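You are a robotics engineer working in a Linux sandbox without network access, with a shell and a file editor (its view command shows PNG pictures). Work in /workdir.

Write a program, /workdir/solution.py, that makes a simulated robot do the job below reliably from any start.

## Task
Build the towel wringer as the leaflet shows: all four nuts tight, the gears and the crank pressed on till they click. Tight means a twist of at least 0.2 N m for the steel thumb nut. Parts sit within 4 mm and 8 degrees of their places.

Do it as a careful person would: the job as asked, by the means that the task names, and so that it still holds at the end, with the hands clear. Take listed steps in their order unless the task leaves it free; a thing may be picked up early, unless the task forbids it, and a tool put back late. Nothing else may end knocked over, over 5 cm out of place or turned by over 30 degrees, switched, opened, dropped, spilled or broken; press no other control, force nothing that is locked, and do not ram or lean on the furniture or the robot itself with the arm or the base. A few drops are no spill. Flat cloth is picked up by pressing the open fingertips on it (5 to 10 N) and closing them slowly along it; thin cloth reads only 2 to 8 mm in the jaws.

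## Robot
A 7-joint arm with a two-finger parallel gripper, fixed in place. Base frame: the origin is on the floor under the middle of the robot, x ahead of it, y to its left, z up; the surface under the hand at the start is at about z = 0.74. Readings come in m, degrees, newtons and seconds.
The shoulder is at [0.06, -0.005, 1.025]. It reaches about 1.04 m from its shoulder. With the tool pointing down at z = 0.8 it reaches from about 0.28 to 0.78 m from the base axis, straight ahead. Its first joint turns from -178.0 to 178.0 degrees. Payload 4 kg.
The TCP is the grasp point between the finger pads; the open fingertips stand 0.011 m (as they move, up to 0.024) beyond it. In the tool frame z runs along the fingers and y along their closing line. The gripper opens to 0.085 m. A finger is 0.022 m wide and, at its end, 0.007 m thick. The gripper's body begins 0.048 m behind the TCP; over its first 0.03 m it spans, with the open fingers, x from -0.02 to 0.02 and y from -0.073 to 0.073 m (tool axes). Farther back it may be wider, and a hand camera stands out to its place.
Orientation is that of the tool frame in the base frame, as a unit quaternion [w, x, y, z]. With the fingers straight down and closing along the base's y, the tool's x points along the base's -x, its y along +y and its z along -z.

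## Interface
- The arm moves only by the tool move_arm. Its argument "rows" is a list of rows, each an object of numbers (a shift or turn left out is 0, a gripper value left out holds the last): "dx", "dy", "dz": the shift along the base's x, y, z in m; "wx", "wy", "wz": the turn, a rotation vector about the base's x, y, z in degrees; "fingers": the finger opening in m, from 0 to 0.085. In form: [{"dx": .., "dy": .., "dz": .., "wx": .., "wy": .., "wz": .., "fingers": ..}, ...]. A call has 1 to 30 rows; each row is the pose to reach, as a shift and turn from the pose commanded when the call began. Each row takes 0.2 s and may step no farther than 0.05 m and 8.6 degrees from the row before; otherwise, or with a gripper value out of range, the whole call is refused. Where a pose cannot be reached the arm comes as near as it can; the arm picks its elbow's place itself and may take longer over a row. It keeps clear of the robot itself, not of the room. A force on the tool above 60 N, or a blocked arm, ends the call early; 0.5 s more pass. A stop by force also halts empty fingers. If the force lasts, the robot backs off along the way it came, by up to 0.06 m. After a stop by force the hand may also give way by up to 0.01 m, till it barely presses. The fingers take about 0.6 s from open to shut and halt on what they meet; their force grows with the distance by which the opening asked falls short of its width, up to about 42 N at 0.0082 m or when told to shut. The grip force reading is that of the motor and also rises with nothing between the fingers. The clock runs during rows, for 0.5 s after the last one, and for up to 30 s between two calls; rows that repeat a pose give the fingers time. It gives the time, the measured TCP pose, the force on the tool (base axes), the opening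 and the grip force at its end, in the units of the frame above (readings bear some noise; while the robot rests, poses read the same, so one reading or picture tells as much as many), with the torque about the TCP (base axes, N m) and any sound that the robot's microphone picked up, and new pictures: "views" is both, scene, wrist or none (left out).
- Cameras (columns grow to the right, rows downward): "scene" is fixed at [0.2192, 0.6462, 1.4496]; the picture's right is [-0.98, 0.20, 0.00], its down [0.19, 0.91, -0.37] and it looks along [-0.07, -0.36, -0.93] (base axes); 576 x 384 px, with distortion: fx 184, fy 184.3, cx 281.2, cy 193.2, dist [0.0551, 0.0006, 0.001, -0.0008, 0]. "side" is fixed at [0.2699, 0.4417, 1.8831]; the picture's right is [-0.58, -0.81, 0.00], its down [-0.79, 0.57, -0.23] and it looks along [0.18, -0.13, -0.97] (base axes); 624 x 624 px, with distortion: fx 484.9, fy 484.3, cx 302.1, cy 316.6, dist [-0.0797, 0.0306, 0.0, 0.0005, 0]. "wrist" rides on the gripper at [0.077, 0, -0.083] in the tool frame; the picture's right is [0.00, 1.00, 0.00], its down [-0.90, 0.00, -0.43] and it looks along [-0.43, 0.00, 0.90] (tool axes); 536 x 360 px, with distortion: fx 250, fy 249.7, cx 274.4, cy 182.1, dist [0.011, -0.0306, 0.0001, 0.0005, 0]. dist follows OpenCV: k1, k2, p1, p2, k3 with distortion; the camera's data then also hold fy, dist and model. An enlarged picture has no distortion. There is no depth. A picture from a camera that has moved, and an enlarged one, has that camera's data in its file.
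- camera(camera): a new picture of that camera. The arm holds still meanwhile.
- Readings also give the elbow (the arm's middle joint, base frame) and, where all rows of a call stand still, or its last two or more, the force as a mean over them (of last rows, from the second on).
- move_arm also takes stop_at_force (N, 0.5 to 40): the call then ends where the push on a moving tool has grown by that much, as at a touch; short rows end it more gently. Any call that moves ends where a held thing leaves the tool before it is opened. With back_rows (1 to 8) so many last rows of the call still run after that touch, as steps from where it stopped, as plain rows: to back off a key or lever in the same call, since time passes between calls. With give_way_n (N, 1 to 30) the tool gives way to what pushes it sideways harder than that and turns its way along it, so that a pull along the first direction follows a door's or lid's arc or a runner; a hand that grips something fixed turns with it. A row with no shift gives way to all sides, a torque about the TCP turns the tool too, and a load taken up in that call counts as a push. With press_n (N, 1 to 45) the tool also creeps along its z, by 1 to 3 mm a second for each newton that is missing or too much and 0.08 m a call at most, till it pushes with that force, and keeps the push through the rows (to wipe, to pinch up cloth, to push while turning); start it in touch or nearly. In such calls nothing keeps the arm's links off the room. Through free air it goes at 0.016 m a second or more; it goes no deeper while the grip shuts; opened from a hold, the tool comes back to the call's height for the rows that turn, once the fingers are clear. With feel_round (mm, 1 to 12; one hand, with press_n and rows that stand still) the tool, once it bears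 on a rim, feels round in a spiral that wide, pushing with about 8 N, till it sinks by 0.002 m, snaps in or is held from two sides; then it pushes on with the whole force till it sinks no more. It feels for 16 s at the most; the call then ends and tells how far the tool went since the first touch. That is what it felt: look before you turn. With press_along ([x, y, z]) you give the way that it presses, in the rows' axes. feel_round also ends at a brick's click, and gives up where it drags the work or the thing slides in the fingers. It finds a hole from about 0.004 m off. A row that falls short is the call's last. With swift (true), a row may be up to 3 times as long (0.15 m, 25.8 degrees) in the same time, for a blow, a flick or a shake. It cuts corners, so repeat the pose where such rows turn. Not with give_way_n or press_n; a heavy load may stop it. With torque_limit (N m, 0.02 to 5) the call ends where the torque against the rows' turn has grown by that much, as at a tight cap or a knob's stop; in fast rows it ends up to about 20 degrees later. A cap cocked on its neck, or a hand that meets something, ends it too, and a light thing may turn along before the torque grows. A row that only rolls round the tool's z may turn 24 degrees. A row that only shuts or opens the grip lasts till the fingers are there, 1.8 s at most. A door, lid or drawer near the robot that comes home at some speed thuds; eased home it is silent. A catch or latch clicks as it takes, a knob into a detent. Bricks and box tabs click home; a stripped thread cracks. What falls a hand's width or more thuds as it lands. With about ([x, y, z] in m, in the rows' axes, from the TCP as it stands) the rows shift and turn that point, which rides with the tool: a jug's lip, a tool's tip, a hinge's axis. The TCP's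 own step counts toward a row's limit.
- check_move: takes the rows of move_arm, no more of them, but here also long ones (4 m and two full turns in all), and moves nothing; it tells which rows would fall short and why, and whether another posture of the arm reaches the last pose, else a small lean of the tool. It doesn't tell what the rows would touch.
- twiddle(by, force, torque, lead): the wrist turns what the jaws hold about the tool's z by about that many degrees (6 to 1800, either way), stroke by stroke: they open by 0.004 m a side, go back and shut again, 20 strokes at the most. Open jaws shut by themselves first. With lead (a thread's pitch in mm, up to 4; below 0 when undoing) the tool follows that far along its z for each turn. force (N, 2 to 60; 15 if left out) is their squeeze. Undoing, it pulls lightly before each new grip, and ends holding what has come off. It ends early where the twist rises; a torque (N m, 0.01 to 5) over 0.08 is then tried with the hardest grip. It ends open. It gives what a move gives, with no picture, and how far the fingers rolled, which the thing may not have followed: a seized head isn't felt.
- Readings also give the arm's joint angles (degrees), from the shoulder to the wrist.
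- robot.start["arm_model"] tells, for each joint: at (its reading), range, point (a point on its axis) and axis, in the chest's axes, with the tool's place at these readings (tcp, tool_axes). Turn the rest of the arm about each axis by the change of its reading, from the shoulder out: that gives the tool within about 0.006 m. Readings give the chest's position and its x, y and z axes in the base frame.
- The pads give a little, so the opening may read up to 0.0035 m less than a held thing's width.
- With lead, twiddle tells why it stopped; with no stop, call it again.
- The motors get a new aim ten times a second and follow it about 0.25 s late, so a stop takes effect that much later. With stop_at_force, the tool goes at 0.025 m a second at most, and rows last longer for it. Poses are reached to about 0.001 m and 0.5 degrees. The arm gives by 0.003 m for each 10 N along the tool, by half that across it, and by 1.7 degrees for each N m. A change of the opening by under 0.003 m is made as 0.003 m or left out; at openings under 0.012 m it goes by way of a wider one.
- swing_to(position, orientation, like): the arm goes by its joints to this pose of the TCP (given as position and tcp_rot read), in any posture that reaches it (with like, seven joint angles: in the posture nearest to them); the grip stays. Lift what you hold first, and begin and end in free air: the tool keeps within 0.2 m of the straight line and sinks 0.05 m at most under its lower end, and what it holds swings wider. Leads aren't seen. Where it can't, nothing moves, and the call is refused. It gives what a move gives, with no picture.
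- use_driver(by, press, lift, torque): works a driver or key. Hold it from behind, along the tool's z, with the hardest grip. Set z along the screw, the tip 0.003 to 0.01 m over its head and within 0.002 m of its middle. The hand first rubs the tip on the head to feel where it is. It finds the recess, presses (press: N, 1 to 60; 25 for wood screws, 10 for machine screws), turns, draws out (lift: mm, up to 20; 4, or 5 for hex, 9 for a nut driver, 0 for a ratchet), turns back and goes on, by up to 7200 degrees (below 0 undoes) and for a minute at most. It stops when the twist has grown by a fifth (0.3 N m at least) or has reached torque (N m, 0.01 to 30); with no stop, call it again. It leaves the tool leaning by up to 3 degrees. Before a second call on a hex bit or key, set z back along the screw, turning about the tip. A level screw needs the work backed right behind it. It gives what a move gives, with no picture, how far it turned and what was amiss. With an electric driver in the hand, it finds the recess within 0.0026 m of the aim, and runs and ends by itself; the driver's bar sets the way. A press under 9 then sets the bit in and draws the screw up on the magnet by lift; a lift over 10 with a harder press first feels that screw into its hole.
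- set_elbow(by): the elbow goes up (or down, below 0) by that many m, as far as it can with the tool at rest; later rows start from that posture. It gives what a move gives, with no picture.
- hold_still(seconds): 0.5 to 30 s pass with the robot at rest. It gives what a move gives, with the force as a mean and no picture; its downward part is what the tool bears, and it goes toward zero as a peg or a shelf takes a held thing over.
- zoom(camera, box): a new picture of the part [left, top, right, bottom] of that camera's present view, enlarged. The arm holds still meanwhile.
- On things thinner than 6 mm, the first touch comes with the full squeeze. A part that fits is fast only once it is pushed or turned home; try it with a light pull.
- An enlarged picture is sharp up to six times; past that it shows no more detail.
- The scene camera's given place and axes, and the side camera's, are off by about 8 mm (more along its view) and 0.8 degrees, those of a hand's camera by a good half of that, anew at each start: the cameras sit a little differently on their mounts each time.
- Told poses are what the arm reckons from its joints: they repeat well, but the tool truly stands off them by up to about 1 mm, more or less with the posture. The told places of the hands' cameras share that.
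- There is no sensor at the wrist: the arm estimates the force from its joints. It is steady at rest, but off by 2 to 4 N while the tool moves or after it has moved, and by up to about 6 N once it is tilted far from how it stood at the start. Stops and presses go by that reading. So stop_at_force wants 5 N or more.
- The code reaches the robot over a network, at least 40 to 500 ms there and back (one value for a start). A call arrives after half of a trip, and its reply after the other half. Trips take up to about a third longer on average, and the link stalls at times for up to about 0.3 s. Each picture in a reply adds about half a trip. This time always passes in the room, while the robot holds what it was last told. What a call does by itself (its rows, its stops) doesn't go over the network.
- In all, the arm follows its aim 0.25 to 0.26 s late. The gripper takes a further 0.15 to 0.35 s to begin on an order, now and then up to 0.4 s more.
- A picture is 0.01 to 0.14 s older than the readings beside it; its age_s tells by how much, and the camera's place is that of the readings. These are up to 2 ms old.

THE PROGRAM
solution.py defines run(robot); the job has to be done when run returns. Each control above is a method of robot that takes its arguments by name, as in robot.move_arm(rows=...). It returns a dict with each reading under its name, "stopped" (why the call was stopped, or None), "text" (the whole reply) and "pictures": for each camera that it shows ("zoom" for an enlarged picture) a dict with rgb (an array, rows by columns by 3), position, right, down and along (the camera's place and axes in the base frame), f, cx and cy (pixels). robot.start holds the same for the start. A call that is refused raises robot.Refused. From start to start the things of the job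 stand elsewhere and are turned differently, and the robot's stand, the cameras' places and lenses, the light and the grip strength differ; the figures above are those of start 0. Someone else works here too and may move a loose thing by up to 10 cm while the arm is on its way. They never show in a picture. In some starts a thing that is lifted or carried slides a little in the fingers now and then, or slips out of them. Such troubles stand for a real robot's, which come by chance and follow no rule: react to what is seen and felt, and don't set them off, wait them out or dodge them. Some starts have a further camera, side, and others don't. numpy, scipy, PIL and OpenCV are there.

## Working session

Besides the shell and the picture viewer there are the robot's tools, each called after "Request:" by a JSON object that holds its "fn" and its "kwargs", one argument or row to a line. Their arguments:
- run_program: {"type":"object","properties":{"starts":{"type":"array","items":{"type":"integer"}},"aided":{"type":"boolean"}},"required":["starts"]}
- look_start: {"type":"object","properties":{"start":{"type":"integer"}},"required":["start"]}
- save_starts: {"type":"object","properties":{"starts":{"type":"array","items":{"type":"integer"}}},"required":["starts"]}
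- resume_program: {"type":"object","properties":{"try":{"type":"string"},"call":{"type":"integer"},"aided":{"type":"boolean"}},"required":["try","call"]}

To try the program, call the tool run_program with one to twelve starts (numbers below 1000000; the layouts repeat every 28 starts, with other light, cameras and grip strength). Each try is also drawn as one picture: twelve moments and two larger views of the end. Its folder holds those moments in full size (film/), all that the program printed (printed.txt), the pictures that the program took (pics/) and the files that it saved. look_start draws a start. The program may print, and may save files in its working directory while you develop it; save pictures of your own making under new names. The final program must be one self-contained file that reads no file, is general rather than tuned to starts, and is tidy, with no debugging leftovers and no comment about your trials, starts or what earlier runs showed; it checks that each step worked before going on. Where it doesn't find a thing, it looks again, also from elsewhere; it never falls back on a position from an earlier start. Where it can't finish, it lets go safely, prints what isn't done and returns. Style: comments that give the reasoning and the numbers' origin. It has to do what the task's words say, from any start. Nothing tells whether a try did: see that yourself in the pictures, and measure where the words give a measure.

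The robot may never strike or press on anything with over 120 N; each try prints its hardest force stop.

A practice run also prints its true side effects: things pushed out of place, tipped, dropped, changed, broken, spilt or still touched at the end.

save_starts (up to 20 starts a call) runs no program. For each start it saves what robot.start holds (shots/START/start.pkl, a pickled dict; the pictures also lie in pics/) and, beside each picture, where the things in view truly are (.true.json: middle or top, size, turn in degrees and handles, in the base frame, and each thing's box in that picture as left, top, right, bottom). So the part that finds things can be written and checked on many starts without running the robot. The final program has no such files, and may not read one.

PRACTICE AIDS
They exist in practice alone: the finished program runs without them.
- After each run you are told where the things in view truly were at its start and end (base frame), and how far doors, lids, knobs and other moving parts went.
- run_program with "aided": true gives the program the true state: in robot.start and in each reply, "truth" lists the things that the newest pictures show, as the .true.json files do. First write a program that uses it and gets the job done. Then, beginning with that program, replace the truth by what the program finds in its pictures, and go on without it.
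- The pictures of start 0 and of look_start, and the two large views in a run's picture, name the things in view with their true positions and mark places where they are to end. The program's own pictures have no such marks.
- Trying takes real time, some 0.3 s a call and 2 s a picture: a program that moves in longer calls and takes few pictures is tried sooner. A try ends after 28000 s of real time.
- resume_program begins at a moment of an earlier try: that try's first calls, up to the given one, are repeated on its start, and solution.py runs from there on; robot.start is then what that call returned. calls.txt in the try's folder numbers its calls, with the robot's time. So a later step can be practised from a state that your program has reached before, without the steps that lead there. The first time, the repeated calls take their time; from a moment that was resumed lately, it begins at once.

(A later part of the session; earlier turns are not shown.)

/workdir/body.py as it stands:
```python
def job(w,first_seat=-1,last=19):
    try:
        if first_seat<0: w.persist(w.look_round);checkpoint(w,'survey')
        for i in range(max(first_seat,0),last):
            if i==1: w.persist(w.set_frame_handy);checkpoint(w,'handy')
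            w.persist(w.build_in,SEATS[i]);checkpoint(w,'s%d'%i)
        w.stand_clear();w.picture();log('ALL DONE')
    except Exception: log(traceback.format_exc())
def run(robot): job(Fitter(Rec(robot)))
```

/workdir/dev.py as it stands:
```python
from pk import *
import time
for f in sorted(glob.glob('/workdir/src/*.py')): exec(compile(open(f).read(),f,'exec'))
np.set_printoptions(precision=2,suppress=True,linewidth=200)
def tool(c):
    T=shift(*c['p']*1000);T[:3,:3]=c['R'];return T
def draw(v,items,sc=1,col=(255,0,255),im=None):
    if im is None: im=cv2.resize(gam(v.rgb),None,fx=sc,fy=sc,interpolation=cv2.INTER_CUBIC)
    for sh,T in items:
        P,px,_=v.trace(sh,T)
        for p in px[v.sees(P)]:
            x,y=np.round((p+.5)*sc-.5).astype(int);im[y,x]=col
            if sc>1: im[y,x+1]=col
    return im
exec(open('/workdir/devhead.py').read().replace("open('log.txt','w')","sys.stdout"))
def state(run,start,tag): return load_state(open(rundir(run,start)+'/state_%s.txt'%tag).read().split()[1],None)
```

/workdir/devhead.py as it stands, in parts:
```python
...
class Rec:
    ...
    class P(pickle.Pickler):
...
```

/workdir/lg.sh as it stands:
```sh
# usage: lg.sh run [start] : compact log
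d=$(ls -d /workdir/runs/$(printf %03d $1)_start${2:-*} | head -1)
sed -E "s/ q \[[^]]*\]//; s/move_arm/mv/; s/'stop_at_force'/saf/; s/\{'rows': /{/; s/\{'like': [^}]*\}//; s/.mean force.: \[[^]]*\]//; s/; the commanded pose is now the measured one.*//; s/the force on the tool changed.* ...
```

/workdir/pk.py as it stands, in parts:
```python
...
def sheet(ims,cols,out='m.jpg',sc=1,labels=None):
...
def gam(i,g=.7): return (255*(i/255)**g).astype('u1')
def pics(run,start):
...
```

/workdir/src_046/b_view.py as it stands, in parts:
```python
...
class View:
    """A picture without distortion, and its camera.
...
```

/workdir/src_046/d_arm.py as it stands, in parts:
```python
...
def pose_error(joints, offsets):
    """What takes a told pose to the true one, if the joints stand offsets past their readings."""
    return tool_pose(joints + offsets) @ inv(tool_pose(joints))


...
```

```bash
cd /workdir && cat src/i_build.py
```

```text
# ---------------------------------------------------------------------------------------------
# Keeping track of the frame, and bringing things within reach.
# ---------------------------------------------------------------------------------------------

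class Arranger(Handler):
    """Moves what the hand can't work at where it stands."""

    def measure_frame(self, views, near):
        """Refine the frame's pose, above all near a point; tells whether it seems to be there."""
        frame = self.scene.frame
        self.past(views, frame)

        def fitted(way):
            pose, support = fit(views, FRAME.shape, frame.pose @ shift(*way),
                                (1.2, 1.2, 0.4, 0.001, 0.001, 0.15), (3, 2, 1.2, 0.7), shift(*near))
            return shift(z=frame.pose[2, 3]) @ levelled(pose), support - 0.08 * any(way)

        pose, support = fitted(0 * X)
        if support < PLAIN - 0.05:
            pose, support = max(map(fitted, 3 * np.array([0 * X, X, -X, Y, -Y])), key=second)
        shown = sum(len(match.points) for match in matches_of(views, FRAME.shape, pose, 1))
        log("frame", *[x for d in [shift(*-near) @ pose @ inv(frame.pose) @ shift(*near)] for x in (d[:2, 3], rotvec_of(d)[2:])], "%.2f" % support, shown)
        # The arm's own error is about 1 mm; more than that is believed of a clear view only.
        moved = norm(apply(pose @ inv(frame.pose), near) - near)
        if support > PLAIN - (0.11 if moved < 1 else 0.03):
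            self.scene.move(frame, pose)
        return shown < 30 or support > FRAME.sure

    def find_frame_again(self):
        """Find the frame near where it was, with the same end at its +x."""
        scene, frame, before = self.scene, self.scene.frame, self.scene.frame.pose
        bearing, radius = from_shoulder(frame.centre)
        places = [(bearing + aside, radius) for aside in (14, -14)]
        views = [view for _, view in self.look_from(places)]

        def fitted(guess, doubt=ON_TABLE, reaches=(6, 4, 2, 1.5)):
            scene.move(frame, guess)
            return fit(self.past(views, frame, self.held), FRAME.shape, guess, doubt, reaches)

        guesses = [pose for view in views for _, pose in scan(view, FRAME, shift(z=scene.table))]
        best = max((fitted(max(likes(FRAME, guess), key=lambda like: like[:, 0] @ before[:, 0]))
                    for guess in [before] + guesses), key=second)
        # Its many parallel edges can hold a fit a few mm beside the truth, so a poor fit is tried
        # again from round about.
        nudges = np.diag([8, 8, 0, 0, 0, 4])[[0, 1, 5]]
        for nudge in 2 * [*nudges, *-nudges]:
            if best[1] < PLAIN:
                best = max(best, fitted(best[0] @ motion(nudge)), key=second)
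        pose, support = best
        log("frame again", (pose - before)[:3, 3], rotvec_of(pose @ inv(before)), support)
        scene.move(frame, pose if support > FRAME.sure else before)
        if support <= FRAME.sure:
            raise Trouble("the frame is not to be seen")
        views = [view for place in places[::-1] if self.look_from([place])
                 for view in self.upright_views(pose)]
        pose, support = fitted(pose, (2, 2, 0.4, 0.001, 0.001, 1), (4, 3, 2, 1.2, 0.8))
        log("frame fine", (pose - frame.pose)[:3, 3], rotvec_of(pose @ inv(frame.pose)), support)
        scene.move(frame, shift(z=before[2, 3]) @ levelled(pose))

    def slide_frame(self, way):
        """Grip the frame, slide it through the given poses and look where it has come to stand."""
        arm, frame = self.arm, self.scene.frame
        steps = [pose @ inv(way[0]) for pose in way]
        grip = inv(frame.pose) @ way[0] @ frame_grip(way)
        self.open_to(WIDE_OPEN)
        self.travel(frame.pose @ grip @ shift(z=-60))
        for _ in range(2):
            if not self.measure_frame([self.picture()], arm.pose[:3, 3]):
                return self.find_frame_again()
            self.ease(frame.pose @ grip @ shift(z=-15))
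        if self.feel(-15 * Z, 2) > 1.5:
            raise Trouble("the fingers met something on their way to the frame")
        arm.grip(0)
        if abs(arm.opening - FRAME_GRASP.width) < 3:
            tools = [step @ arm.aim for step in steps]
            # At 10 mm and 3 degrees a second, the heavy frame stays in the grip.
            arm.follow([pose for start, end in zip(tools, tools[1:])
                        for pose in between(start, end, 2, 0.6)])
            self.scene.move(frame, shift(z=frame.pose[2, 3]) @ levelled(arm.pose @ inv(grip)))
        arm.grip(WIDE_OPEN)
        self.ease(arm.aim @ shift(z=-70))
        self.find_frame_again()

    def set_frame_handy(self):
        """Settle which end gets the gears; where neither can be worked at, slide the frame."""
        scene, frame = self.scene, self.scene.frame
        for _ in range(10):
            for spare, pose in itertools.product((40, 20, 0), likes(FRAME, frame.pose)):
                if handy(scene, pose, spare):
                    return scene.move(frame, pose)      # what is in by now is alike end for end
            way, blocking = plan_slide(scene)
            log("slide", (way[-1] - way[0])[:3, 3], rotvec_of(way[-1] @ inv(way[0])), [t.kind.name for t in blocking])
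            if blocking:
                self.clear_away(blocking[0], [(BUILT, pose) for pose in way[::2]])
            else:
                self.slide_frame(way)
        raise Trouble("the frame could not be brought within reach")

    def clear_away(self, thing, taken):
        """Put a thing somewhere else than where the bodies taken are going to be."""
        crowded = copy.copy(self.scene)
        crowded.fixtures = crowded.fixtures + taken
        for pose in stopovers(crowded, thing, thing.kind.laid[::-1]):
            plan = plan_move(self.scene, thing, thing.pose, pose)
            if plan:
                self.take(plan)
                return self.put_down(plan.place)
        raise Trouble(f"a {thing.kind.name} is in the frame's way")

    def draw_near(self, boards):
        """Hook a board by its far edge and draw it to the near end of its rack; tells if it did."""
        arm, scene = self.arm, self.scene
        board = min(boards, key=lambda board: from_shoulder(board.centre)[1])
        away = board.centre - SHOULDER
        board.pose = max(likes(BOARD, board.pose), key=lambda like: like[:3, 1] @ away)
        pull = max([-apply(inv(board.pose), pose[:3, 3])[1]
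                    for shape, pose in scene.fixtures if shape is FIXTURES[BOARD]], default=0)
        if pull <= 15:
            return False
        self.open_to(WIDE_OPEN)
        for lean, along in itertools.product(range(25, 56, 5), (0, 25, -25)):
            # The fingertips' lower edges go 6 mm below its top, their sides 5 mm beyond its edge.
            hook = (shift(along, 27 + 6 * np.tan(np.radians(lean)), 2) @ turn(lean * X)
                    @ from_axes(Y, X, -Z, 0 * Z) @ shift(11, 0, -fingertip(WIDE_OPEN)))
            way = board.pose @ [shift(z=40) @ hook, hook, shift(y=-pull - 5) @ hook]
            joints = best_posture(way[0])
            if follows(joints, way) and joints[3] > 20 and self.passable(way[:2], 1):
                break
        else:
            return False
        log("draw", lean, along, pull)
        self.travel(way[0])
        board.pose = self.close_up(board)[0]
        self.ease(board.pose @ shift(z=15) @ hook)
        if self.feel(-15 * Z, 2) < 2.5:
            self.feel(-(pull + 5) * board.pose[:3, 1], 4, BUMP)
            board.pose = board.pose @ shift(y=5 + (inv(board.pose) @ arm.pose - hook)[1, 3])
        self.ease(shift(*10 * board.pose[:3, 1] + 40 * Z) @ arm.aim)
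        self.check_place(board)
        return True


# ---------------------------------------------------------------------------------------------
# Building the wringer.
# ---------------------------------------------------------------------------------------------

PITCH = 1.0     # mm; the studs are M6
TIGHT = 0.3     # N m: the 0.2 that is asked for, and the 0.1 by which the torque reading wavers
STROKE = 264    # degrees of one turning stroke, well inside the last joint's range
PRESS_FITS = (GEAR, CRANK)


class Fitter(Arranger):
    """Builds the parts in, checking each by eye, by feel and by ear."""

    def __init__(self, robot):
        super().__init__(robot)
        self.filled = {}        # the part that has been put into each seat

    def fetch(self, seat):
        """Get a part for a seat into the fingers, by way of the table if need be: its Station."""
        scene, kind = self.scene, seat.kind
        goal = scene.frame.pose @ seat.pose
        for _ in range(4):
            if not scene.loose(kind):
                self.survey([kind], fallen=True)
            loose = scene.loose(kind)
            if not loose:
                raise Trouble("it is nowhere to be seen")
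            plans = [plan_move(scene, thing, thing.pose, goal, seat) for thing in loose]
            plan = min(filter(None, plans), key=first, default=None)
            # A board that the jaws reach only aslant is better drawn nearer, where there is room.
            square = plan and abs(plan.grasp.pose[2, 1]) < 0.1
            if kind is BOARD and not square and self.draw_near(loose):
                continue
            if plan:
                self.take(plan)
                return plan.place
            plan = next(filter(None, (plan_stopover(scene, thing, seat) for thing in loose)), None)
            if not plan:
                self.find_again(loose[0])       # it may lie otherwise than was thought
                break
            log("stopover", plan.place.pose[:3, 3])
            self.take(plan)
            self.put_down(plan.place)
        raise Trouble("the hand can't get a fitting grip on it")

    def offset(self, seat, pose):
        """How far out of its seat a part at this pose is, and how far beside its way in."""
        way = (inv(self.scene.frame.pose) @ pose - seat.pose)[:3, 3]
        return way @ seat.out, norm(np.cross(way, seat.out))

    def height(self, seat):
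        """How far out of its seat the held part is."""
        return self.offset(seat, self.arm.pose @ self.hold)[0]

    def line_up(self, seat, place):
        """Bring the held part before its seat, judging both in the same pictures: its Station."""
        frame = self.scene.frame
        home = inv(frame.pose) @ place.pose

        def tool_at(before):
            return frame.pose @ shift(*(seat.entry + before) * seat.out) @ home @ inv(self.hold)

        # A nut hides its stud, so it is held beside it for the looks.
        aside = shift(-24 * (seat.kind is NUT))
        looks, sought = [12, 5], False
        while looks:
            if self.has_slid():
                place = self.place_for(frame.pose @ seat.pose, seat)
                if not place:
                    raise Trouble("it has slid too far in the fingers")
                home = inv(frame.pose) @ place.pose
            change = inv(self.arm.aim) @ tool_at(12)
            if norm(change[:3, 3]) > 30 or norm(rotvec_of(change)) > 10:
                self.travel(tool_at(30))
            self.ease(tool_at(looks.pop(0)) @ aside)
            near = apply(frame.pose @ home, seat.kind.shape.centre)
            if not self.measure_frame(self.measure_hold(), near) and not sought:
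                self.find_frame_again()
                looks, sought = [12, 5], True
        self.ease(tool_at(3))
        return place

    def slide_in(self, seat, end):
        """Push the held part along its way till it is end mm from home; tells if it got there."""
        arm, out = self.arm, self.scene.frame.pose[:3, :3] @ seat.out
        for _ in range(3):
            # Slowly where it may catch, faster in between, and slowly again at the end.
            for mark, step in ((seat.entry - 6, 1), (end + 5, 3), (end, 1)):
                height = self.height(seat)
                if end <= mark < height - 0.5 and self.feel((mark - height) * out, step) > 2.5:
                    break
            height = self.height(seat)
            log("slid to %.1f of %.1f" % (height, end))
            if height < end + 3.5 or arm.clicked and seat.kind in PRESS_FITS:
                return True
            early = height - seat.entry
            if early > 1.2:
                # It stands out of the fingers farther than was thought, which also misled the eye.
                self.hold = self.gripped = shift(*-early * out @ arm.pose[:3, :3]) @ self.gripped
                return False
            arm.follow([arm.aim] * 3, press_n=8, feel_round=3, press_along=(-out).tolist())
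            log("FELT to %.1f" % self.height(seat))
            if self.height(seat) > height - 1.5:
                break
        return False

    def press_on(self, out):
        """Press harder and harder till it clicks; by 25 N, the part would slide in the fingers."""
        for force in (10, 14, 18, 22):
            self.arm.follow([self.arm.aim] * 10, press_n=force, press_along=(-out).tolist())
            if self.arm.clicked:
                return True
        return False

    def insert(self, seat, place):
        """Put the held part into its seat and let go of it."""
        arm, thing, frame = self.arm, self.held, self.scene.frame
        for _ in range(3):
            try:
                place = self.line_up(seat, place)
            except Trouble:
                if self.holding() or self.offset(seat, arm.pose @ self.hold)[1] > 4:
                    raise
                break       # it slipped out right before its seat, and may have fallen in
            out, arm.clicked = frame.pose[:3, :3] @ seat.out, False
            # A part that is not dropped is aimed a little past its place, to be felt bearing.
            there = self.slide_in(seat, place.drop or seat.thread - 1.5)
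            height = self.height(seat)
            if seat.kind in PRESS_FITS:
                there = height < 8 and self.press_on(out)
            elif height < seat.entry - 40:
                there = True        # so deep in its guides, it settles best once it is let go
            if there:
                break
            self.check_grip()
            self.feel((seat.entry + 12 - height) * out, 3, 20)
            if seat.kind is GEAR and height < 2:
                self.put_down()
                thing.pose = thing.pose @ OVERTURNED
                raise Trouble("it goes home without a click, as if the wrong way round")
        else:
            raise Trouble("it does not go in")
        self.let_go(place.play)
        thing.built_in = min(likes(seat.kind, seat.pose),
                             key=lambda like: norm(rotvec_of(inv(frame.pose @ like) @ thing.pose)))
        thing.pose, self.filled[seat] = frame.pose @ thing.built_in, thing
        if not seat.thread:
            self.ease(shift(*45 * out) @ arm.aim)

    def unseat(self, seat, pose=None):
        """Count a seat's part as loose again: at a pose, or wherever it is found."""
        thing = self.filled.pop(seat)
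        thing.built_in = None
        if pose is None:
            self.find_again(thing)
        else:
            thing.pose = pose
        raise Trouble("it is not in its place")

    def screw_down(self, seat, nut):
        """Run a nut down its stud in long strokes, then try it with the torque."""
        arm, frame = self.arm, self.scene.frame
        upright = turn(from_shoulder(nut.centre)[0] * Z) @ FINGERS_DOWN
        opening, left = GRASPS[NUT][0].width + 9, seat.thread

        def tool_at(roll):
            # The fingertips end 3.5 mm above the nut's foot, which keeps them off the bridge.
            foot = apply(frame.pose @ seat.pose, left * Z)[2]
            return shift(*nut.pose[:2, 3], foot + 3.5 + fingertip(24)) @ upright @ turn(roll * Z)

        def roll(by, opening, **options):
            angles = *np.linspace(0, by, int(abs(by) / 22.1) + 2), by       # a row may roll by 24
            return arm.follow([arm.aim @ turn(angle * Z) for angle in angles], opening, **options)

        def roll_to(angle):
            self.freely(roll(angle - rotvec_of(inv(upright) @ arm.aim)[2], opening))

        def go_to(angle):
            roll_to(angle)
            self.ease(tool_at(angle))

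        def measure():
            # Two looks from opposite sides give its axis and its height.
            nut.pose, views = frame.pose @ seat.pose @ shift(z=left), []
            for angle in (90, -90):
                roll_to(angle)
                views.append(self.picture(nut.centre, 25))
            nut.pose, support = fit(self.past(views, nut), NUT.shape, nut.pose,
                                    (1.5, 1.5, 3, 0.1, 0.1, 0.1), (4, 3, 2, 1.2, 0.8))
            log("nut at", (inv(frame.pose @ seat.pose) @ nut.pose)[:3, 3], support)
            height, beside = self.offset(seat, nut.pose)
            if support < 0.75 * NUT.sure or beside > 3:
                self.unseat(seat)
            return height

        if norm((tool_at(0) - arm.aim)[:3, 3]) > 15:
            self.open_to(opening)
            self.travel(tool_at(0))
        left = measure()
        for _ in range(4):
            for _ in range(int(max(left + 0.3, 0) / PITCH * 360 / STROKE) + 1):
                left = max(0, left - PITCH * STROKE / 360)
                go_to(-STROKE / 2)
                if roll(STROKE, 0, torque_limit=1.5 * TIGHT) and left < 1.5:
                    break
            go_to(-90)
            tight = arm.call("twiddle", by=360, torque=TIGHT, lead=PITCH)
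            go_to(90)
            left = measure()
            if tight and left < 1.5:
                return self.ease(shift(z=30) @ arm.aim)
        raise Trouble("it does not get tight")

    def vantages(self, thing):
        """Tool poses to look at a part in the frame from; first the near ones that show much."""
        arm, lens = self.arm, self.past([self.lens], thing)[0]

        def merit(pose, joints):
            lens.pose, lens.hand = pose @ CAMERA, hand_bodies(pose, arm.opening)[:1]
            seen = lens.sees(lens.trace(thing.kind.rough, thing.pose)[0])
            return min(seen.mean(), 0.6) - np.abs(joints - arm.joints).max() / 600

        options = [(merit(arm.aim, arm.joints) + 0.1, arm.aim)]
        distance = 235 + thing.kind.shape.radius / 2
        for side, slope, roll in itertools.product(range(0, 360, 30), (40, 60, 80), (0, 60, -60)):
            way = (self.scene.frame.pose @ turn(side * Z) @ turn(-slope * Y))[:3, 0]
            pose = looking(thing.centre + distance * way, thing.centre, roll)
            if posture(pose) is not None:
                options.append((merit(pose, posture(pose)), pose))
        return map(second, sorted(options, key=first, reverse=True))

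    def inspect(self, seat, thing):
        """Make sure that a part sits in its place, from up to three sides where it shows well."""
        frame, kind, home, views = self.scene.frame, thing.kind, thing.pose, []
        for stand in self.vantages(thing):
            sight = thing.centre - apply(stand, CAMERA[:3, 3])
            if any(angle_between(sight, thing.centre - view.eye) < 25 for view in views):
                continue
            if stand is not self.arm.aim:
                if not self.passable([stand], 20):
                    continue
                self.travel(stand)
            pose, support, new = self.close_up(thing, (), (1, 1, 2, 1, 1, 1), (3, 2, 1.2, 0.8, 0.8))
            # The task allows 4 mm and 8 degrees.
            if (support > kind.sure and norm((pose - home)[:3, 3]) < 3.8
                    and norm(rotvec_of(pose @ inv(home))) < 6):
                return
            views += new
            if len(views) == 3:
                break
        # It may have stuck somewhere on its way in; a long part may also hang by one end.
        out, crosswise = frame.pose[:3, :3] @ seat.out, frame.pose[:3, 1]
        guesses = [shift(*up * out) @ turn(side * np.degrees(up / 90) * crosswise, thing.centre)
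                   @ home for up in range(0, seat.entry + 4, 3)
                   for side in (0, *SIDES * (kind.shape.radius > 100 and 0 < up < 20))]
        pose, support = max((fit(views, kind.shape, guess, (2, 2, 3, 4, 4, 4), (4, 3, 2, 1.2))
                             for guess in guesses), key=second)
        log("NOT SEATED", (pose - home)[:3, 3], rotvec_of(pose @ inv(home)), support)
        self.unseat(seat, pose if support > kind.sure else None)

    def build_in(self, seat):
        if seat not in self.filled:
            self.insert(seat, self.fetch(seat))
        (self.screw_down if seat.thread else self.inspect)(seat, self.filled[seat])

    def recover(self):
        """After a trouble: have the fingers empty, and know where the part is that they held."""
        thing = self.held
        if thing:
            self.arm.grip(0)
            if self.holding():
                return self.put_down()
            self.let_go(8)
            self.find_again(thing)

    def persist(self, step, *arguments):
        """Do a step, starting it afresh after a trouble."""
        for left in range(7, -1, -1):
            try:
                self.recover()
                return step(*arguments)
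            except Trouble as trouble:
                log("TROUBLE", trouble)
                if not left:
                    raise

    def look_round(self):
        if not self.scene.frame:
            self.find_frame()
        self.survey()
        self.scene.fence()
        log("missing", [kind.name for kind in self.missing()])

    def stand_clear(self):
        self.travel(self.overview(from_shoulder(self.arm.pose[:3, 3])[0], 450))


def run(robot):
    fitter = Fitter(robot)
    steps = [(f"fitting the {seat.kind.name}", fitter.build_in, seat) for seat in SEATS]
    # The pan goes in before the frame is slid, since it lies where the frame may have to go.
    steps[:1] = [("finding the kit", fitter.look_round), steps[0],
                 ("setting the frame within reach", fitter.set_frame_handy)]
    try:
        while steps:
            fitter.persist(*steps[0][1:])
            steps.pop(0)
        print("The wringer is built.")
    except Exception as trouble:        # whatever it was, the hand still has to let go safely
        print(f"Gave up on {steps[0][0]}: {trouble}.")
        print("Not done: " + ", ".join(step[0] for step in steps) + ".")
    try:
        fitter.persist(fitter.stand_clear)
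    except Trouble as trouble:
        print(f"The hand could not be brought clear: {trouble}.")
```

```bash
cd /workdir && ls runs | tail -15; ls runs/048_start160 | head -30; ls runs/048_start160/pics | wc -l; cat pk.py; W=170 sh lg.sh 48 160 | sed -n '150,260p'
```

```text
047_start149
047_start150
047_start151
048_start152
048_start153
048_start154
048_start155
048_start156
048_start157
048_start158
048_start159
048_start160
048_start161
048_start162
048_start163
calls.txt
film
film.png
log.txt
meta.pkl
pics
printed.txt
solution.py
state_survey.txt
176
import sys,glob,pickle,os,numpy as np,cv2
def rundir(run,start=None): return sorted(glob.glob(f'/workdir/runs/{int(run):03d}_start'+('*' if start is None else str(start))))[0]
def load(run,i,start=None): return pickle.load(open(rundir(run,start)+f'/c{i:03d}.pkl','rb'))
def sheet(ims,cols,out='m.jpg',sc=1,labels=None):
    if os.path.exists(out):os.remove(out)
    h=max(i.shape[0] for i in ims);w=max(i.shape[1] for i in ims);L=[]
    for k,i in enumerate(ims):
        m=np.zeros((h,w,3),'u1');m[:i.shape[0],:i.shape[1]]=i
        if sc!=1:m=cv2.resize(m,None,fx=sc,fy=sc,interpolation=cv2.INTER_AREA if sc<1 else cv2.INTER_CUBIC)
        if labels is not None:cv2.putText(m,str(labels[k]),(3,14),0,.5,(255,255,0),1)
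        L.append(m)
    L+=[L[0]*0]*(-len(L)%cols)
    cv2.imwrite(out,np.vstack([np.hstack(L[i:i+cols]) for i in range(0,len(L),cols)])[...,::-1],[1,93])
def gam(i,g=.7): return (255*(i/255)**g).astype('u1')
def pics(run,start):
    d=rundir(run,start);M=pickle.load(open(d+'/meta.pkl','rb'))
    F=sorted([f for f in glob.glob(d+'/pics/*.png') if ('wrist' in f or 'zoom' in f)],key=lambda f:int(os.path.basename(f).split('_')[0]))[-len(M):]
    class P(dict):
        def __missing__(s,k):
            if k!='rgb':raise KeyError(k)
            return cv2.imread(s['file'])[...,::-1].copy()
    return [P(m,file=f) for m,f in zip(M,F)]
 #85 swing_to t 199.2 [181.5 471.1 870.1] F [-1.0, 0.5, 1.4] w 68.4 0.1 
 #86 mv {5, saf: 15} t 202.0 [183.7 471.2 819.8] F [-1.0, 0.6, 1.7] w 68.1 0.0 
 #87 zoom pic 52
close_up drip pan [188.11 475.86 740.25] [ 1.32 5.55 -0. ] [-0. -0. -0.77] 0.16 0.97
 #88 mv {2, saf: 15} t 203.2 [183.4 471.4 820.3] F [-0.9, -0.3, 1.3] w 68.1 0.0 
route 1 99.99999999999989
 #89 mv {2} t 204.2 [183.4 470.9 840. ] F [0.0, 0.4, -0.1] w 68.1 0.0 
 #90 swing_to t 210.9 [ 85.7 483.9 1081.7] F [0.8, 0.1, 0.8] w 68.1 0.1 
 #91 mv {1} t 212.1 [ 85.6 483.9 1081.7] F [0.0, 0.1, 0.0] w 85.3 0.0 {}
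 #92 camera pic 53
 #93 mv {7} t 214.2 [ 251.3 444.7 1081.1] F [0.2, 0.1, 0.1] w 85.3 0.1 
 #94 camera pic 54
candidate drip pan 0.53 [112.53 502.58 751.25]
 #95 zoom pic 55
close_up drip pan [112.53 502.25 740.25] [ 0. -0.34 -0. ] [-0. -0. 0.02] 0.56 0.98
 #96 mv {7} t 243.2 [ 86.1 483.2 1080.9] F [-0.5, 0.0, 1.6] w 85.3 0.1 
 #97 zoom pic 56
close_up drip pan [112.6 502.15 740.25] [ 0.07 -0.1 -0. ] [-0. -0. 0.05] 0.51 0.98
lie [0.57 0.57 0.52 0.52 0.46 0.18 0.17 0.12] 0.46494671893756917 [ 0. 0. -1. 762.25]
TROUBLE it was no longer where it had been seen
 #98 mv {3} t 257.5 [ 62.8 491.6 1081.2] F [-0.4, -1.0, 1.2] w 85.3 0.0 
 #99 camera pic 57
 #100 mv {5} t 259.2 [ 180.3 477.4 1079.8] F [-0.5, 1.2, 0.3] w 85.3 0.1 
 #101 camera pic 58
candidate drip pan 0.56 [112.05 502.38 751.25]
 #102 zoom pic 59
close_up drip pan [111.32 502.78 762.25] [-0.73 0.41 0. ] [-0. 0. 0.07] 0.53 0.98
 #103 mv {5} t 289.5 [ 63.2 490.8 1080.8] F [0.4, 0.1, -0.6] w 85.3 0.1 
 #104 zoom pic 60
close_up drip pan [111. 502.8 762.25] [-0.32 0.02 0. ] [ 0. 0. -0.] 0.55 0.99
lie [0.55 0.55 0.5 0.46 0.46 0.2 0.15 0.14] 0.49880619533089915 [ 0. 0. -1. 762.25]
TROUBLE the hand can't get a fitting grip on it
 #105 mv {2} t 302.7 [ 62.7 491.2 1081.8] F [0.3, 0.9, 0.4] w 85.3 0.0 
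 #106 camera pic 61
 #107 mv {5} t 304.4 [ 178.8 477.8 1079.1] F [-0.6, 0.6, -0.5] w 85.3 0.1 
 #108 camera pic 62
candidate drip pan 0.56 [112.19 502.72 751.25]
 #109 zoom pic 63
close_up drip pan [112.74 502.94 762.25] [0.55 0.22 0. ] [-0. 0. -0.03] 0.51 0.99
 #110 mv {5} t 333.3 [ 62.4 490.7 1081. ] F [0.4, -0.2, 0.4] w 85.3 0.0 
 #111 zoom pic 64
close_up drip pan [112.6 502.72 762.25] [-0.14 -0.22 0. ] [-0. -0. 0.05] 0.52 0.99
lie [0.52 0.52 0.47 0.47 0.47 0.19 0.14 0.13] 0.4657885517682034 [ -0. 0. -1. 762.25]
TROUBLE the hand can't get a fitting grip on it
 #112 mv {2} t 346.3 [ 62.2 492.1 1081.3] F [1.1, 0.7, 1.2] w 85.3 0.0 
 #113 camera pic 65
 #114 mv {5} t 348.0 [ 178. 477.6 1079.7] F [-0.2, 0.0, 0.4] w 85.3 0.0 
 #115 camera pic 66
candidate drip pan 0.58 [111.83 502.32 751.25]
 #116 zoom pic 67
close_up drip pan [111.3 502.98 762.25] [-0.53 0.66 0. ] [-0. 0. 0.01] 0.52 0.97
 #117 mv {5} t 374.3 [ 61.8 491.4 1081.1] F [0.1, -0.4, 0.3] w 85.3 0.0 
 #118 zoom pic 68
close_up drip pan [111.01 503.05 762.25] [-0.3 0.07 0. ] [ 0. 0. -0.04] 0.53 0.98
lie [0.53 0.53 0.48 0.47 0.47 0.19 0.17 0.13] 0.4820764800457222 [ 0. 0. -1. 762.25]
TROUBLE the hand can't get a fitting grip on it
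 #119 mv {2} t 387.1 [ 62.3 491.4 1081.3] F [-0.4, 1.1, 0.7] w 85.3 0.1 
 #120 camera pic 69
 #121 mv {5} t 388.7 [ 179. 477.6 1079.9] F [0.1, -0.6, 0.4] w 85.3 0.0 
 #122 camera pic 70
candidate drip pan 0.52 [112.87 502.12 751.25]
 #123 zoom pic 71
close_up drip pan [112.48 502.07 740.25] [-0.39 -0.05 -0. ] [-0. -0. 0.3] 0.47 0.98
 #124 mv {5} t 415.0 [ 62.1 490.8 1081.5] F [0.5, 0.3, 1.1] w 85.3 0.1 
 #125 zoom pic 72
close_up drip pan [112.6 502.06 740.25] [ 0.12 -0.01 -0. ] [-0. 0. -0.01] 0.46 0.99
lie [0.53 0.53 0.46 0.46 0.41 0.19 0.15 0.13] 0.41054620996189445 [ 0. 0. -1. 762.25]
TROUBLE the hand can't get a fitting grip on it
 #126 mv {2} t 427.6 [ 62.6 490.9 1081.4] F [0.5, 0.5, 1.2] w 85.3 0.1 
 #127 camera pic 73
 #128 mv {5} t 429.3 [ 179.3 477.5 1080.2] F [-1.6, -0.1, 0.6] w 85.3 0.1 
 #129 camera pic 74
candidate drip pan 0.57 [111.92 502.29 751.25]
 #130 zoom pic 75
close_up drip pan [111.18 502.93 762.25] [-0.74 0.64 0. ] [-0. 0. 0.06] 0.53 0.98
 #131 mv {5} t 455.5 [ 62.6 490.4 1080.9] F [1.2, -0.6, 1.3] w 85.3 0.0 
 #132 zoom pic 76
close_up drip pan [110.87 503.12 762.25] [-0.31 0.19 0. ] [ 0. 0. -0.08] 0.54 0.99
lie [0.54 0.54 0.49 0.46 0.46 0.19 0.16 0.13] 0.4906665697096508 [ -0. 0. -1. 762.25]
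TROUBLE the hand can't get a fitting grip on it
 #133 mv {2} t 468.1 [ 62.6 491.4 1081.5] F [0.4, 0.2, 1.2] w 85.3 0.1 
 #134 camera pic 77
 #135 mv {5} t 469.8 [ 178.8 478.1 1080.7] F [0.2, 0.8, 0.3] w 85.3 0.1 
 #136 camera pic 78
candidate drip pan 0.52 [113.03 502.55 751.25]
 #137 zoom pic 79
close_up drip pan [112.64 502.38 740.25] [-0.39 -0.17 -0. ] [-0. 0. 0.09] 0.48 0.97
 #138 mv {5} t 497.1 [ 62.4 490.5 1080.8] F [0.8, -0.2, 0.6] w 85.3 0.1 
 #139 zoom pic 80
close_up drip pan [112.66 502.4 740.25] [ 0.02 0.02 -0. ] [-0. 0. -0.09] 0.48 0.98
lie [0.54 0.54 0.48 0.48 0.43 0.19 0.15 0.13] 0.42559085741941943 [ -0. -0. -1. 762.25]
TROUBLE the hand can't get a fitting grip on it
 #140 mv {2} t 509.6 [ 62.2 491.9 1081.3] F [0.4, 0.5, 1.3] w 85.3 0.0 
 #141 camera pic 81
 #142 mv {5} t 511.3 [ 178.8 477.9 1079.9] F [-0.9, -0.2, -0.2] w 85.3 0.0 
 #143 camera pic 82
candidate drip pan 0.57 [111.77 502.61 751.25]
 #144 zoom pic 83
close_up drip pan [111.04 503.17 762.25] [-0.73 0.56 0. ] [-0. 0. -0.] 0.52 0.99
 #145 mv {5} t 537.8 [ 61.9 490.8 1080.9] F [0.7, -0.5, 1.0] w 85.3 0.2 
 #146 zoom pic 84
close_up drip pan [110.65 503.05 762.25] [-0.4 -0.12 0. ] [0. 0. 0.09] 0.52 0.99
lie [0.52 0.52 0.47 0.46 0.45 0.19 0.14 0.13] 0.47073502600758405 [ -0. -0. -1. 762.25]
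TROUBLE the hand can't get a fitting grip on it
Traceback (most recent call last):
 File "solution.py", line 2446, in job
 w.persist(w.build_in,SEATS[i]);checkpoint(w,'s%d'%i)
 ~~~~~~~~~^^^^^^^^^^^^^^^^^^^^^
 File "solution.py", line 2361, in persist
 return step(*arguments)
 File "solution.py", line 2343, in build_in
```

```bash
cd /workdir && cat src/b_view.py; cat dry.py
```

```text
# ---------------------------------------------------------------------------------------------
# Pictures, and fitting shapes to their edges.
# ---------------------------------------------------------------------------------------------

# Each material's log(red / green) and log(blue / green), less those of the grey table, and the
# spread about that. Taken against the table, they hold in light of any colour.
HUES = {"green": (-0.35, -0.13, 0.09), "blue": (-0.14, 0.30, 0.09), "wood": (0.17, -0.32, 0.09),
        "brass": (0.32, -0.80, 0.25), "red": (0.75, -0.05, 0.17), "brown": (0.45, -0.30, 0.13),
        "grey": (-0.01, 0.04, 0.13)}


def table_colour(pictures):
    """The commonest colour above the fingers: the median of an ever closer choice of pixels."""
    pixels = np.vstack([rgb[:240:4, ::4].reshape(-1, 3) for rgb in pictures]) + 1.0
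    for _ in range(3):
        off = np.log(pixels / np.median(pixels, axis=0))
        off = norm(off - 0.8 * off.mean(axis=1, keepdims=True), axis=1)     # shade counts little
        pixels = pixels[off <= np.percentile(off, 70)]
    return np.median(pixels, axis=0)


class View:
    """A picture without distortion, and its camera.

    white is the table's colour. The told place of the camera is corrected by mount in its own
    axes, and by error, which comes from the arm's joints, in the room's.
    """

    def __init__(self, picture, white, mount=np.eye(4), error=np.eye(4)):
        self.rgb, self.white = np.ascontiguousarray(picture["rgb"], np.uint8), white
        self.size = np.array(self.rgb.shape[1::-1])
        self.told = from_axes(picture["right"], picture["down"], picture["along"],
                              1000 * np.asarray(picture["position"]))
        self.pose = error @ self.told @ mount
        self.focal = np.array([picture["f"], picture.get("fy", picture["f"])])
        # The told centre counts from the corner of the first pixel, arrays from its middle.
        self.middle = np.array([picture["cx"], picture["cy"]]) - 0.5
        if np.any(picture.get("dist", 0)):
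            lens = np.vstack([np.column_stack([np.diag(self.focal), self.middle]), Z])
            maps = cv2.initUndistortRectifyMap(lens, np.array(picture["dist"], float), None, lens,
                                               self.rgb.shape[1::-1], cv2.CV_32FC1)
            self.rgb = cv2.remap(self.rgb, *maps, cv2.INTER_CUBIC, borderMode=cv2.BORDER_REPLICATE)
        self.hand = []          # (shape, pose) of the fingers and of what they hold
        self.blockers = []      # (shape, pose) of whatever else may hide things
        self.paints = {}

    @property
    def eye(self):
        return self.pose[:3, 3]

    @cached_property
    def halved(self):
        """This view at half the size, in which large things are found sooner."""
        (f, fy), (cx, cy) = self.focal / 2, (self.middle + 0.5) / 2
        picture = dict(zip(("right", "down", "along"), self.pose[:3].T), f=f, fy=fy, cx=cx, cy=cy,
                       rgb=cv2.resize(self.rgb, None, fx=0.5, fy=0.5, interpolation=cv2.INTER_AREA),
                       position=self.eye / 1000)
        return View(picture, self.white)

    @cached_property
    def tones(self):
        """Brightness and two colour differences; the root evens out edges in light and shade."""
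        mix = np.float32([[1 / 3, 1 / 3, 1 / 3], [0.8, -0.8, 0], [0.4, 0.4, -0.8]])
        return 22 * np.sqrt(cv2.GaussianBlur(self.rgb.astype(np.float32), (0, 0), 0.8) + 10) @ mix.T

    @cached_property
    def grain(self):
        """The edge strength that the camera's noise alone gives."""
        rows = self.tones[::12]
        return 0.75 * np.median(norm(rows[:, 2:] - rows[:, :-2], axis=2))

    @cached_property
    def edge_maps(self):
        """For normals at 0, 22.5, ... degrees: how clear (0-1) an edge lies within a pixel."""
        down, right = np.gradient(self.tones, axis=(0, 1))
        slopes = [norm(np.float32(np.cos(a)) * right + np.float32(np.sin(a)) * down, axis=2)
                  for a in np.arange(8) * np.pi / 8]
        maps = []
        for k, slope in enumerate(slopes):
            crest = (slope / (cv2.dilate(slope, np.ones((3, 3))) + 1e-6)) ** 3
            strength = np.maximum(slope - 1.5 * slopes[k - 4] - self.grain, 0)
            maps.append(cv2.dilate(crest * strength / (strength + 1.5), np.ones((3, 3))))
        return np.stack(maps)

    def paint(self, name):
        """How much (0-1) each pixel looks like a material."""
        if name not in self.paints:
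            rgb = np.log(cv2.GaussianBlur(self.rgb / self.white, (0, 0), 0.7) + 0.02)
            *hue, spread = HUES.get(name, HUES["grey"])
            seen = rgb[..., ::2] - rgb[..., 1:2]
            depth = np.clip(seen @ hue / np.dot(hue, hue), 0.7, 1.6)    # paler in glare
            like = np.exp(-0.5 * (norm(seen - depth[..., None] * hue, axis=2) / spread) ** 3)
            if name == "print":
                like = np.clip(cv2.blur(self.edge_maps.max(0), (31, 31)) * 3 - 0.3, 0, 1)
            elif name not in HUES:
                # Colourless things differ from the table round them in brightness alone.
                span = self.focal[0] * (0.05 if name == "hole" else 0.6)
                small = cv2.resize(self.rgb, None, fx=min(1, 25 / span), fy=min(1, 25 / span),
                                   interpolation=cv2.INTER_AREA)
                around = cv2.resize(cv2.medianBlur(small, int(min(span, 25)) | 1), tuple(self.size))
                bright = np.mean(rgb - np.log(around / self.white + 0.02), axis=2)
                like = {"white": like * np.clip(bright / 0.15, 0, 1),
                        "black": np.sqrt(like) * np.clip(-bright / 0.25 - 1, 0, 1),
                        "hole": np.clip(-bright / 0.25 - 0.2, 0, 1)}[name]
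            self.paints[name] = like.astype(np.float32)
        return self.paints[name]

    def project(self, points):
        local = (np.asarray(points, float) - self.eye) @ self.pose[:3, :3]
        return self.middle + self.focal * local[..., :2] / np.maximum(local[..., 2:], 1.0)

    def on_level(self, pixels, height):
        xy = (np.reshape(pixels, (-1, 2)) - self.middle) / self.focal
        rays = np.column_stack([xy, np.ones(len(xy))]) @ self.pose[:3, :3].T
        return self.eye + rays * ((height - self.eye[2]) / np.minimum(rays[:, 2:], -1e-3))

    def scale(self, point):
        """Pixels per mm at a point."""
        return self.focal[0] / max((point - self.eye) @ self.pose[:3, 2], 50)

    def covers(self, pixels, margin=0):
        return np.all((pixels >= margin) & (pixels <= self.size - 1 - margin), axis=-1)

    def sees(self, points, margin=4):
        """Which points are in the picture and not behind a blocker."""
        seen = self.covers(self.project(points), margin)
        for shape, pose in self.hand + self.blockers:
            if seen.any():
                back = inv(pose)
                seen[seen] = ~shape.hides(apply(back, self.eye), apply(back, points[seen]), 1.0)
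        return seen

    def silhouette(self, bodies, height):
        """A mask of the pixels that show those pieces of some bodies that rise above a height."""
        mask = np.zeros(self.rgb.shape[:2], np.uint8)
        for shape, pose in bodies:
            for solid in shape.solids:
                corners = apply(pose, solid.corners)
                if corners[:, 2].max() > height:
                    pixels = self.project(corners).clip(-2e4, 2e4).round().astype(np.int32)
                    cv2.fillConvexPoly(mask, cv2.convexHull(pixels), 1)
        return cv2.dilate(mask, np.ones((3, 3))) > 0

    def trace(self, shape, pose):
        """The shape's edge points that show here: in the room, as pixels, and their normals."""
        points, tangents = shape.outline(apply(inv(pose), self.eye))
        points, tangents = apply(pose, points), tangents @ pose[:3, :3].T
        end_on = np.abs(np.sum(tangents * unit(points - self.eye), axis=1)) > 0.97
        points, tangents = points[~end_on], tangents[~end_on]
        pixels = self.project(points)
        return points, pixels, unit(self.project(points + tangents) - pixels)[:, ::-1] * (1, -1)

    def find_edges(self, pixels, normals, reach):
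        """The offsets of the three best edges along each normal, and how clear each is (0-1)."""
        steps = np.arange(-reach - 2, reach + 3)[None, :, None]
        profile = 0
        for side in (-1.5, 0, 1.5):
            at = (pixels + side * normals[:, ::-1] * (1, -1))[:, None] + steps * normals[:, None]
            profile = profile + cv2.remap(self.tones, at.astype(np.float32), None,
                                          cv2.INTER_LINEAR, borderMode=cv2.BORDER_REPLICATE)
        strength = norm(profile[:, 2:] - profile[:, :-2], axis=2) / 6
        left, mid, right = strength[:, :-2], strength[:, 1:-1], strength[:, 2:]
        peaks = np.where((mid >= left) & (mid > right), np.maximum(mid - self.grain, 0), 0)
        offsets = np.arange(-reach, reach + 1) + np.clip(
            0.5 * (right - left) / np.maximum(2 * mid - left - right, 1e-6), -0.5, 0.5)
        best = np.argsort(-peaks, axis=1)[:, :3]
        peaks = np.take_along_axis(peaks, best, 1)
        clear = peaks / (peaks + 1.5) * np.sqrt(peaks / np.maximum(peaks[:, :1], 1e-6))
        return np.take_along_axis(offsets, best, 1), clear


class Match:
    """The edges that a view shows within reach (mm) of a shape's outline."""

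    def __init__(self, view, shape, pose, reach):
        points, pixels, normals = view.trace(shape, pose)
        seen = view.sees(points)
        self.view, self.points, self.shown = view, points[seen], seen.mean()
        if seen.any():
            self.slopes = np.column_stack([
                np.sum((view.project(self.points + 0.1 * axis) - pixels[seen]) * normals[seen], 1)
                for axis in (X, Y, Z)]) * 10
            self.reach = max(2.5, reach * view.scale(self.points.mean(0)))
            self.offsets, self.clear = view.find_edges(pixels[seen], normals[seen],
                                                       int(np.ceil(self.reach)))

    def rates(self, basis):
        """How many pixels each point moves for a mm along, or a degree about, the basis' axes."""
        slopes = self.slopes @ basis[:3, :3]
        return np.hstack([slopes, np.radians(np.cross(apply(inv(basis), self.points), slopes))])

    def pull(self, moved, width):
        """Where the edges draw points that have moved so far, and with what weight.

        Edges beyond about width * reach count as other things'. Neighbouring points share their
        errors, so a whole outline is weighed like 40 points.
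        """
        spread = width * self.reach
        near = self.clear * np.exp(-0.5 * ((self.offsets - moved[:, None]) / spread) ** 2) + 1e-9
        total = near.sum(1)
        weight = total / (total + 0.5) / spread ** 2 * 40 / (len(total) + 40)
        return (near * self.offsets).sum(1) / total, weight

    def support(self):
        """For each point, how clear (0-1) an edge lies on it."""
        return np.max(self.clear * np.exp(-0.5 * (self.offsets / (0.35 * self.reach)) ** 2), axis=1)


def matches_of(views, shape, pose, reach):
    found = [Match(view, shape, pose, reach) for view in views]
    return [match for match in found if len(match.points)]


def settle(matches, rates, doubt, so_far):
    """The step of some unknowns that lays the outlines on the edges; doubt is their prior."""
    step = np.zeros(len(doubt))
    for width in (0.7, 0.5, 0.4, 0.3, 0.3, 0.25):
        normal, right = np.diag(1 / np.square(doubt)), -so_far / np.square(doubt)
        for match, rate in zip(matches, rates):
            goal, weight = match.pull(rate @ step, width)
            normal += rate.T @ (rate * weight[:, None])
            right += rate.T @ (goal * weight)
        step = np.linalg.solve(normal, right)
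    return step


def motion(step):
    return shift(*step[:3]) @ turn(step[3:])


def fit(views, shape, pose, doubt, reaches, basis=None):
    """Refine a pose on the views' edges; also gives the share of its outline that they bear out.

    doubt tells by how much it may be off, along and about the axes of basis (by default the
    room's axes at its middle); reaches tells how far edges are sought in each round.
    """
    basis = shift(*apply(pose, shape.centre)) if basis is None else basis
    local, moved = inv(basis) @ pose, np.zeros(6)
    for reach in reaches:
        matches = matches_of(views, shape, pose, reach)
        here = basis @ shift(*moved[:3])
        moved = moved + settle(matches, [m.rates(here) for m in matches], doubt, moved)
        pose = basis @ motion(moved) @ local
    support = [m.support() for m in matches_of(views, shape, pose, 1.2)]
    return pose, sum(s.sum() for s in support) / (sum(len(s) for s in support) + 10)
# offline dry run: python dry.py START... ; kinematic fake robot, vision stubbed
exec(open('/workdir/dev.py').read())
import traceback
OUT=[]
def log(*a): OUT.append(' '.join(str(x) for x in a))
REAL=np.array([[-175,175],[-126,126],[-175,175],[2,145],[-175,175],[-117,117],[-175,175]],float)
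def ik(q,T):
    q=q.copy()
    for it in range(25):
        P=tool_pose(q);e=np.r_[(T-P)[:3,3]/5,rotvec_of(T@inv(P))]
        if norm(e)<.01:break
        pose=shift(*SHOULDER);J=[]
        for a,ax,l in zip(q,(Z,Y,-Z,Y,-Z,Y,-Z),(0,UPPER_ARM,0,FOREARM,0,WRIST_TO_TCP,0)):
            d=pose[:3,:3]@ax;J.append(np.r_[np.radians(np.cross(d,P[:3,3]-pose[:3,3]))/5,d]);pose=pose@turn(a*ax)@shift(z=l)
        J=np.array(J).T
        for _ in range(2):
            dq=J.T@np.linalg.solve(J@J.T+1e-3*np.eye(6),e)
            out=(q+dq<REAL[:,0])&(q<=REAL[:,0])|(q+dq>REAL[:,1])&(q>=REAL[:,1])
            if not out.any():break
            J[:,out]=0
        q=np.clip(q+dq*min(1,15/np.abs(dq).max()),*REAL.T)
    return q,norm(e)
class Fake:
    class Refused(Exception):pass
    def __init__(s,w): s.w=w;s.q,_=ik(w.arm.joints,w.arm.aim);s.T=w.arm.aim;s.width=w.arm.opening;s.n=0;s.t=0;s.pics=0;s.t0=0
    def reply(s,stopped=None,**k):
        s.n+=1;s.t+=.8
        return dict(position=(s.T[:3,3]/1000).tolist(),tcp_rot=np.roll(Rotation.from_matrix(s.T[:3,:3]).as_quat(),1).tolist(),width=s.width/1000,stopped=stopped,wrist_force=[0,0,0],torque=[0,0,0],**{'joint angles':s.q.tolist()},**k)
    def check(s,Ts,what):
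        w=s.w;sc=w.scene;b=sc.bounds;sc.bounds=None
        skip=[w.held]+sc.of(BOARD)*('draw_near' in [f.name for f in traceback.extract_stack()])+[t for t in sc.things if t.kind is NUT and norm(t.centre-Ts[-1][:3,3])<25]+[sc.frame]*(abs(s.width-72)<.1)
        r=min(sc.room(hand_bodies(T,s.width),*skip,enough=1) for T in Ts);sc.bounds=b
        if r<0.2: log('!! hand touches %.1f'%r,what,[f.name for f in traceback.extract_stack()[-9:-3]])
    def move_arm(s,rows,**k):
        T0=s.T;Ts=[];prev=T0
        for r in rows:
            T=shift(*[1000*r[a] for a in('dx','dy','dz')])@turn([r[a] for a in('wx','wy','wz')],T0[:3,3])@T0
            d=rotvec_of(inv(prev)@T)
            if norm((T-prev)[:3,3])>50 or (norm(d)>8.6 and not(norm(d[:2])<.5 and norm(d)<=24)): raise s.Refused('long row')
            q,e=ik(s.q,T);prev=T
            if np.abs(q-s.q).max()>45: log('!! joint jump',s.q.round(),q.round())
            s.q=q
            if e>.3:
                s.T=tool_pose(q);log('!! short',q.round(),[f.name for f in traceback.extract_stack()[-9:-3]]);return s.reply('short')
            s.T=T;Ts.append(T)
            if 'fingers' in r:
                s.width=1000*r['fingers']
                if s.width==0:
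                    s.width=72 if 'slide_frame' in [f.name for f in traceback.extract_stack()] else s.w.want
        if rows[-1].get('fingers',1)>0: s.check(Ts,'rows')
        return s.reply(heard='snap' if 'press_n' in k else '')
    def swing_to(s,position,orientation,like):
        like=np.array(like);s.check([tool_pose(q) for q in np.linspace(s.q,like,12)],'swing')
        s.q=like;s.T=tool_pose(like);return s.reply()
    def twiddle(s,**k): return s.reply('tight')
class V:
    def __init__(s): s.hand=[];s.eye=np.zeros(3)
def fit(views,shape,pose,*a,**k):
    return pose,.6
def matches_of(*a):return []
def scan(*a):return []
def likeness(*a):return 1
class Dry(Fitter):
    def picture(s,*a): s.robot.pics+=1;return V()
    def take(s,plan): s.want=plan.grasp.width;return super().take(plan)
    def survey(s,*a,**k): log('!! survey')
def checkpoint(w,tag): log('==',tag,w.robot.n,'cpu %.0f'%(time.time()-w.t0));w.states[tag]=dump_state_(w)
def dump_state_(w):
    st=w.states;w.states=None;c=w.__class__;w.__class__=Fitter
    try: return dump_state(w)
    finally: w.states=st;w.__class__=c
def make(w):
    w.__class__=Dry;w.arm.readings=1;w.arm.clicked=False
    if not isinstance(getattr(w.scene,'bounds',None),ConvexHull): w.scene.fence()
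    for k,v in DEFAULTS.items():
        if not hasattr(w,k): setattr(w,k,v)
    w.robot=w.arm.robot=Fake(w);w.t0=time.time();w.states={};w.filled=w.filled or {};return w
DEFAULTS={'filled':None}
def surveyed(n): return make(state(12 if n==26 else 26 if n<5 else 27 if n<16 else 28,n,'survey'))
def at(n,tag): return make(load_state(pickle.load(open('/workdir/dry/%d.pkl'%n,'rb'))[tag],None))
exec(open('/workdir/body.py').read());exec(open('/workdir/top.py').read())
if sys.argv[0].endswith('dry.py'):
    os.makedirs('/workdir/dry',exist_ok=True)
    for n in map(int,sys.argv[1:]):
        OUT.clear();w=surveyed(n);job(w,0)
        open('/workdir/dry/%d.txt'%n,'w').write('\n'.join(OUT));pickle.dump(w.states,open('/workdir/dry/%d.pkl'%n,'wb'))
        last='';print('#### start',n,'calls',w.robot.n,'pics',w.robot.pics,'cpu %.0f'%(time.time()-w.t0),'stopovers',sum(l.startswith('stopover') for l in OUT),'vias',sum(l.startswith('route 2') for l in OUT),'ALL DONE' in OUT[-1]);seen=set()
        for l in OUT:
            if l.startswith('=='):last=l.split()[1]
            if l.startswith(('!!','TROUBLE','NOT','slide')) and (last,l[:14]) not in seen: print('  after',last,l[:170]);seen.add((last,l[:14]))
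            if l.startswith('Traceback') and 'Trouble:' not in l: print(l[-700:])
        sys.stdout.flush()
```

```bash
cd /workdir && cat > t.py <<'E'
exec(open('dev.py').read())
w=state(48,160,'survey');P=pics(48,160)
ims=[]
for i in (55,56,59,60):
    c=P[i];c['rgb']=c['rgb'];v=View(c,w.white,w.mount,pose_error(c['q'],w.arm.offsets));v.hand=[]
    ims.append(gam(v.rgb))
sheet(ims,2)
print(ims[0].shape)
E
python t.py
```

```text
(357, 536, 3)
```

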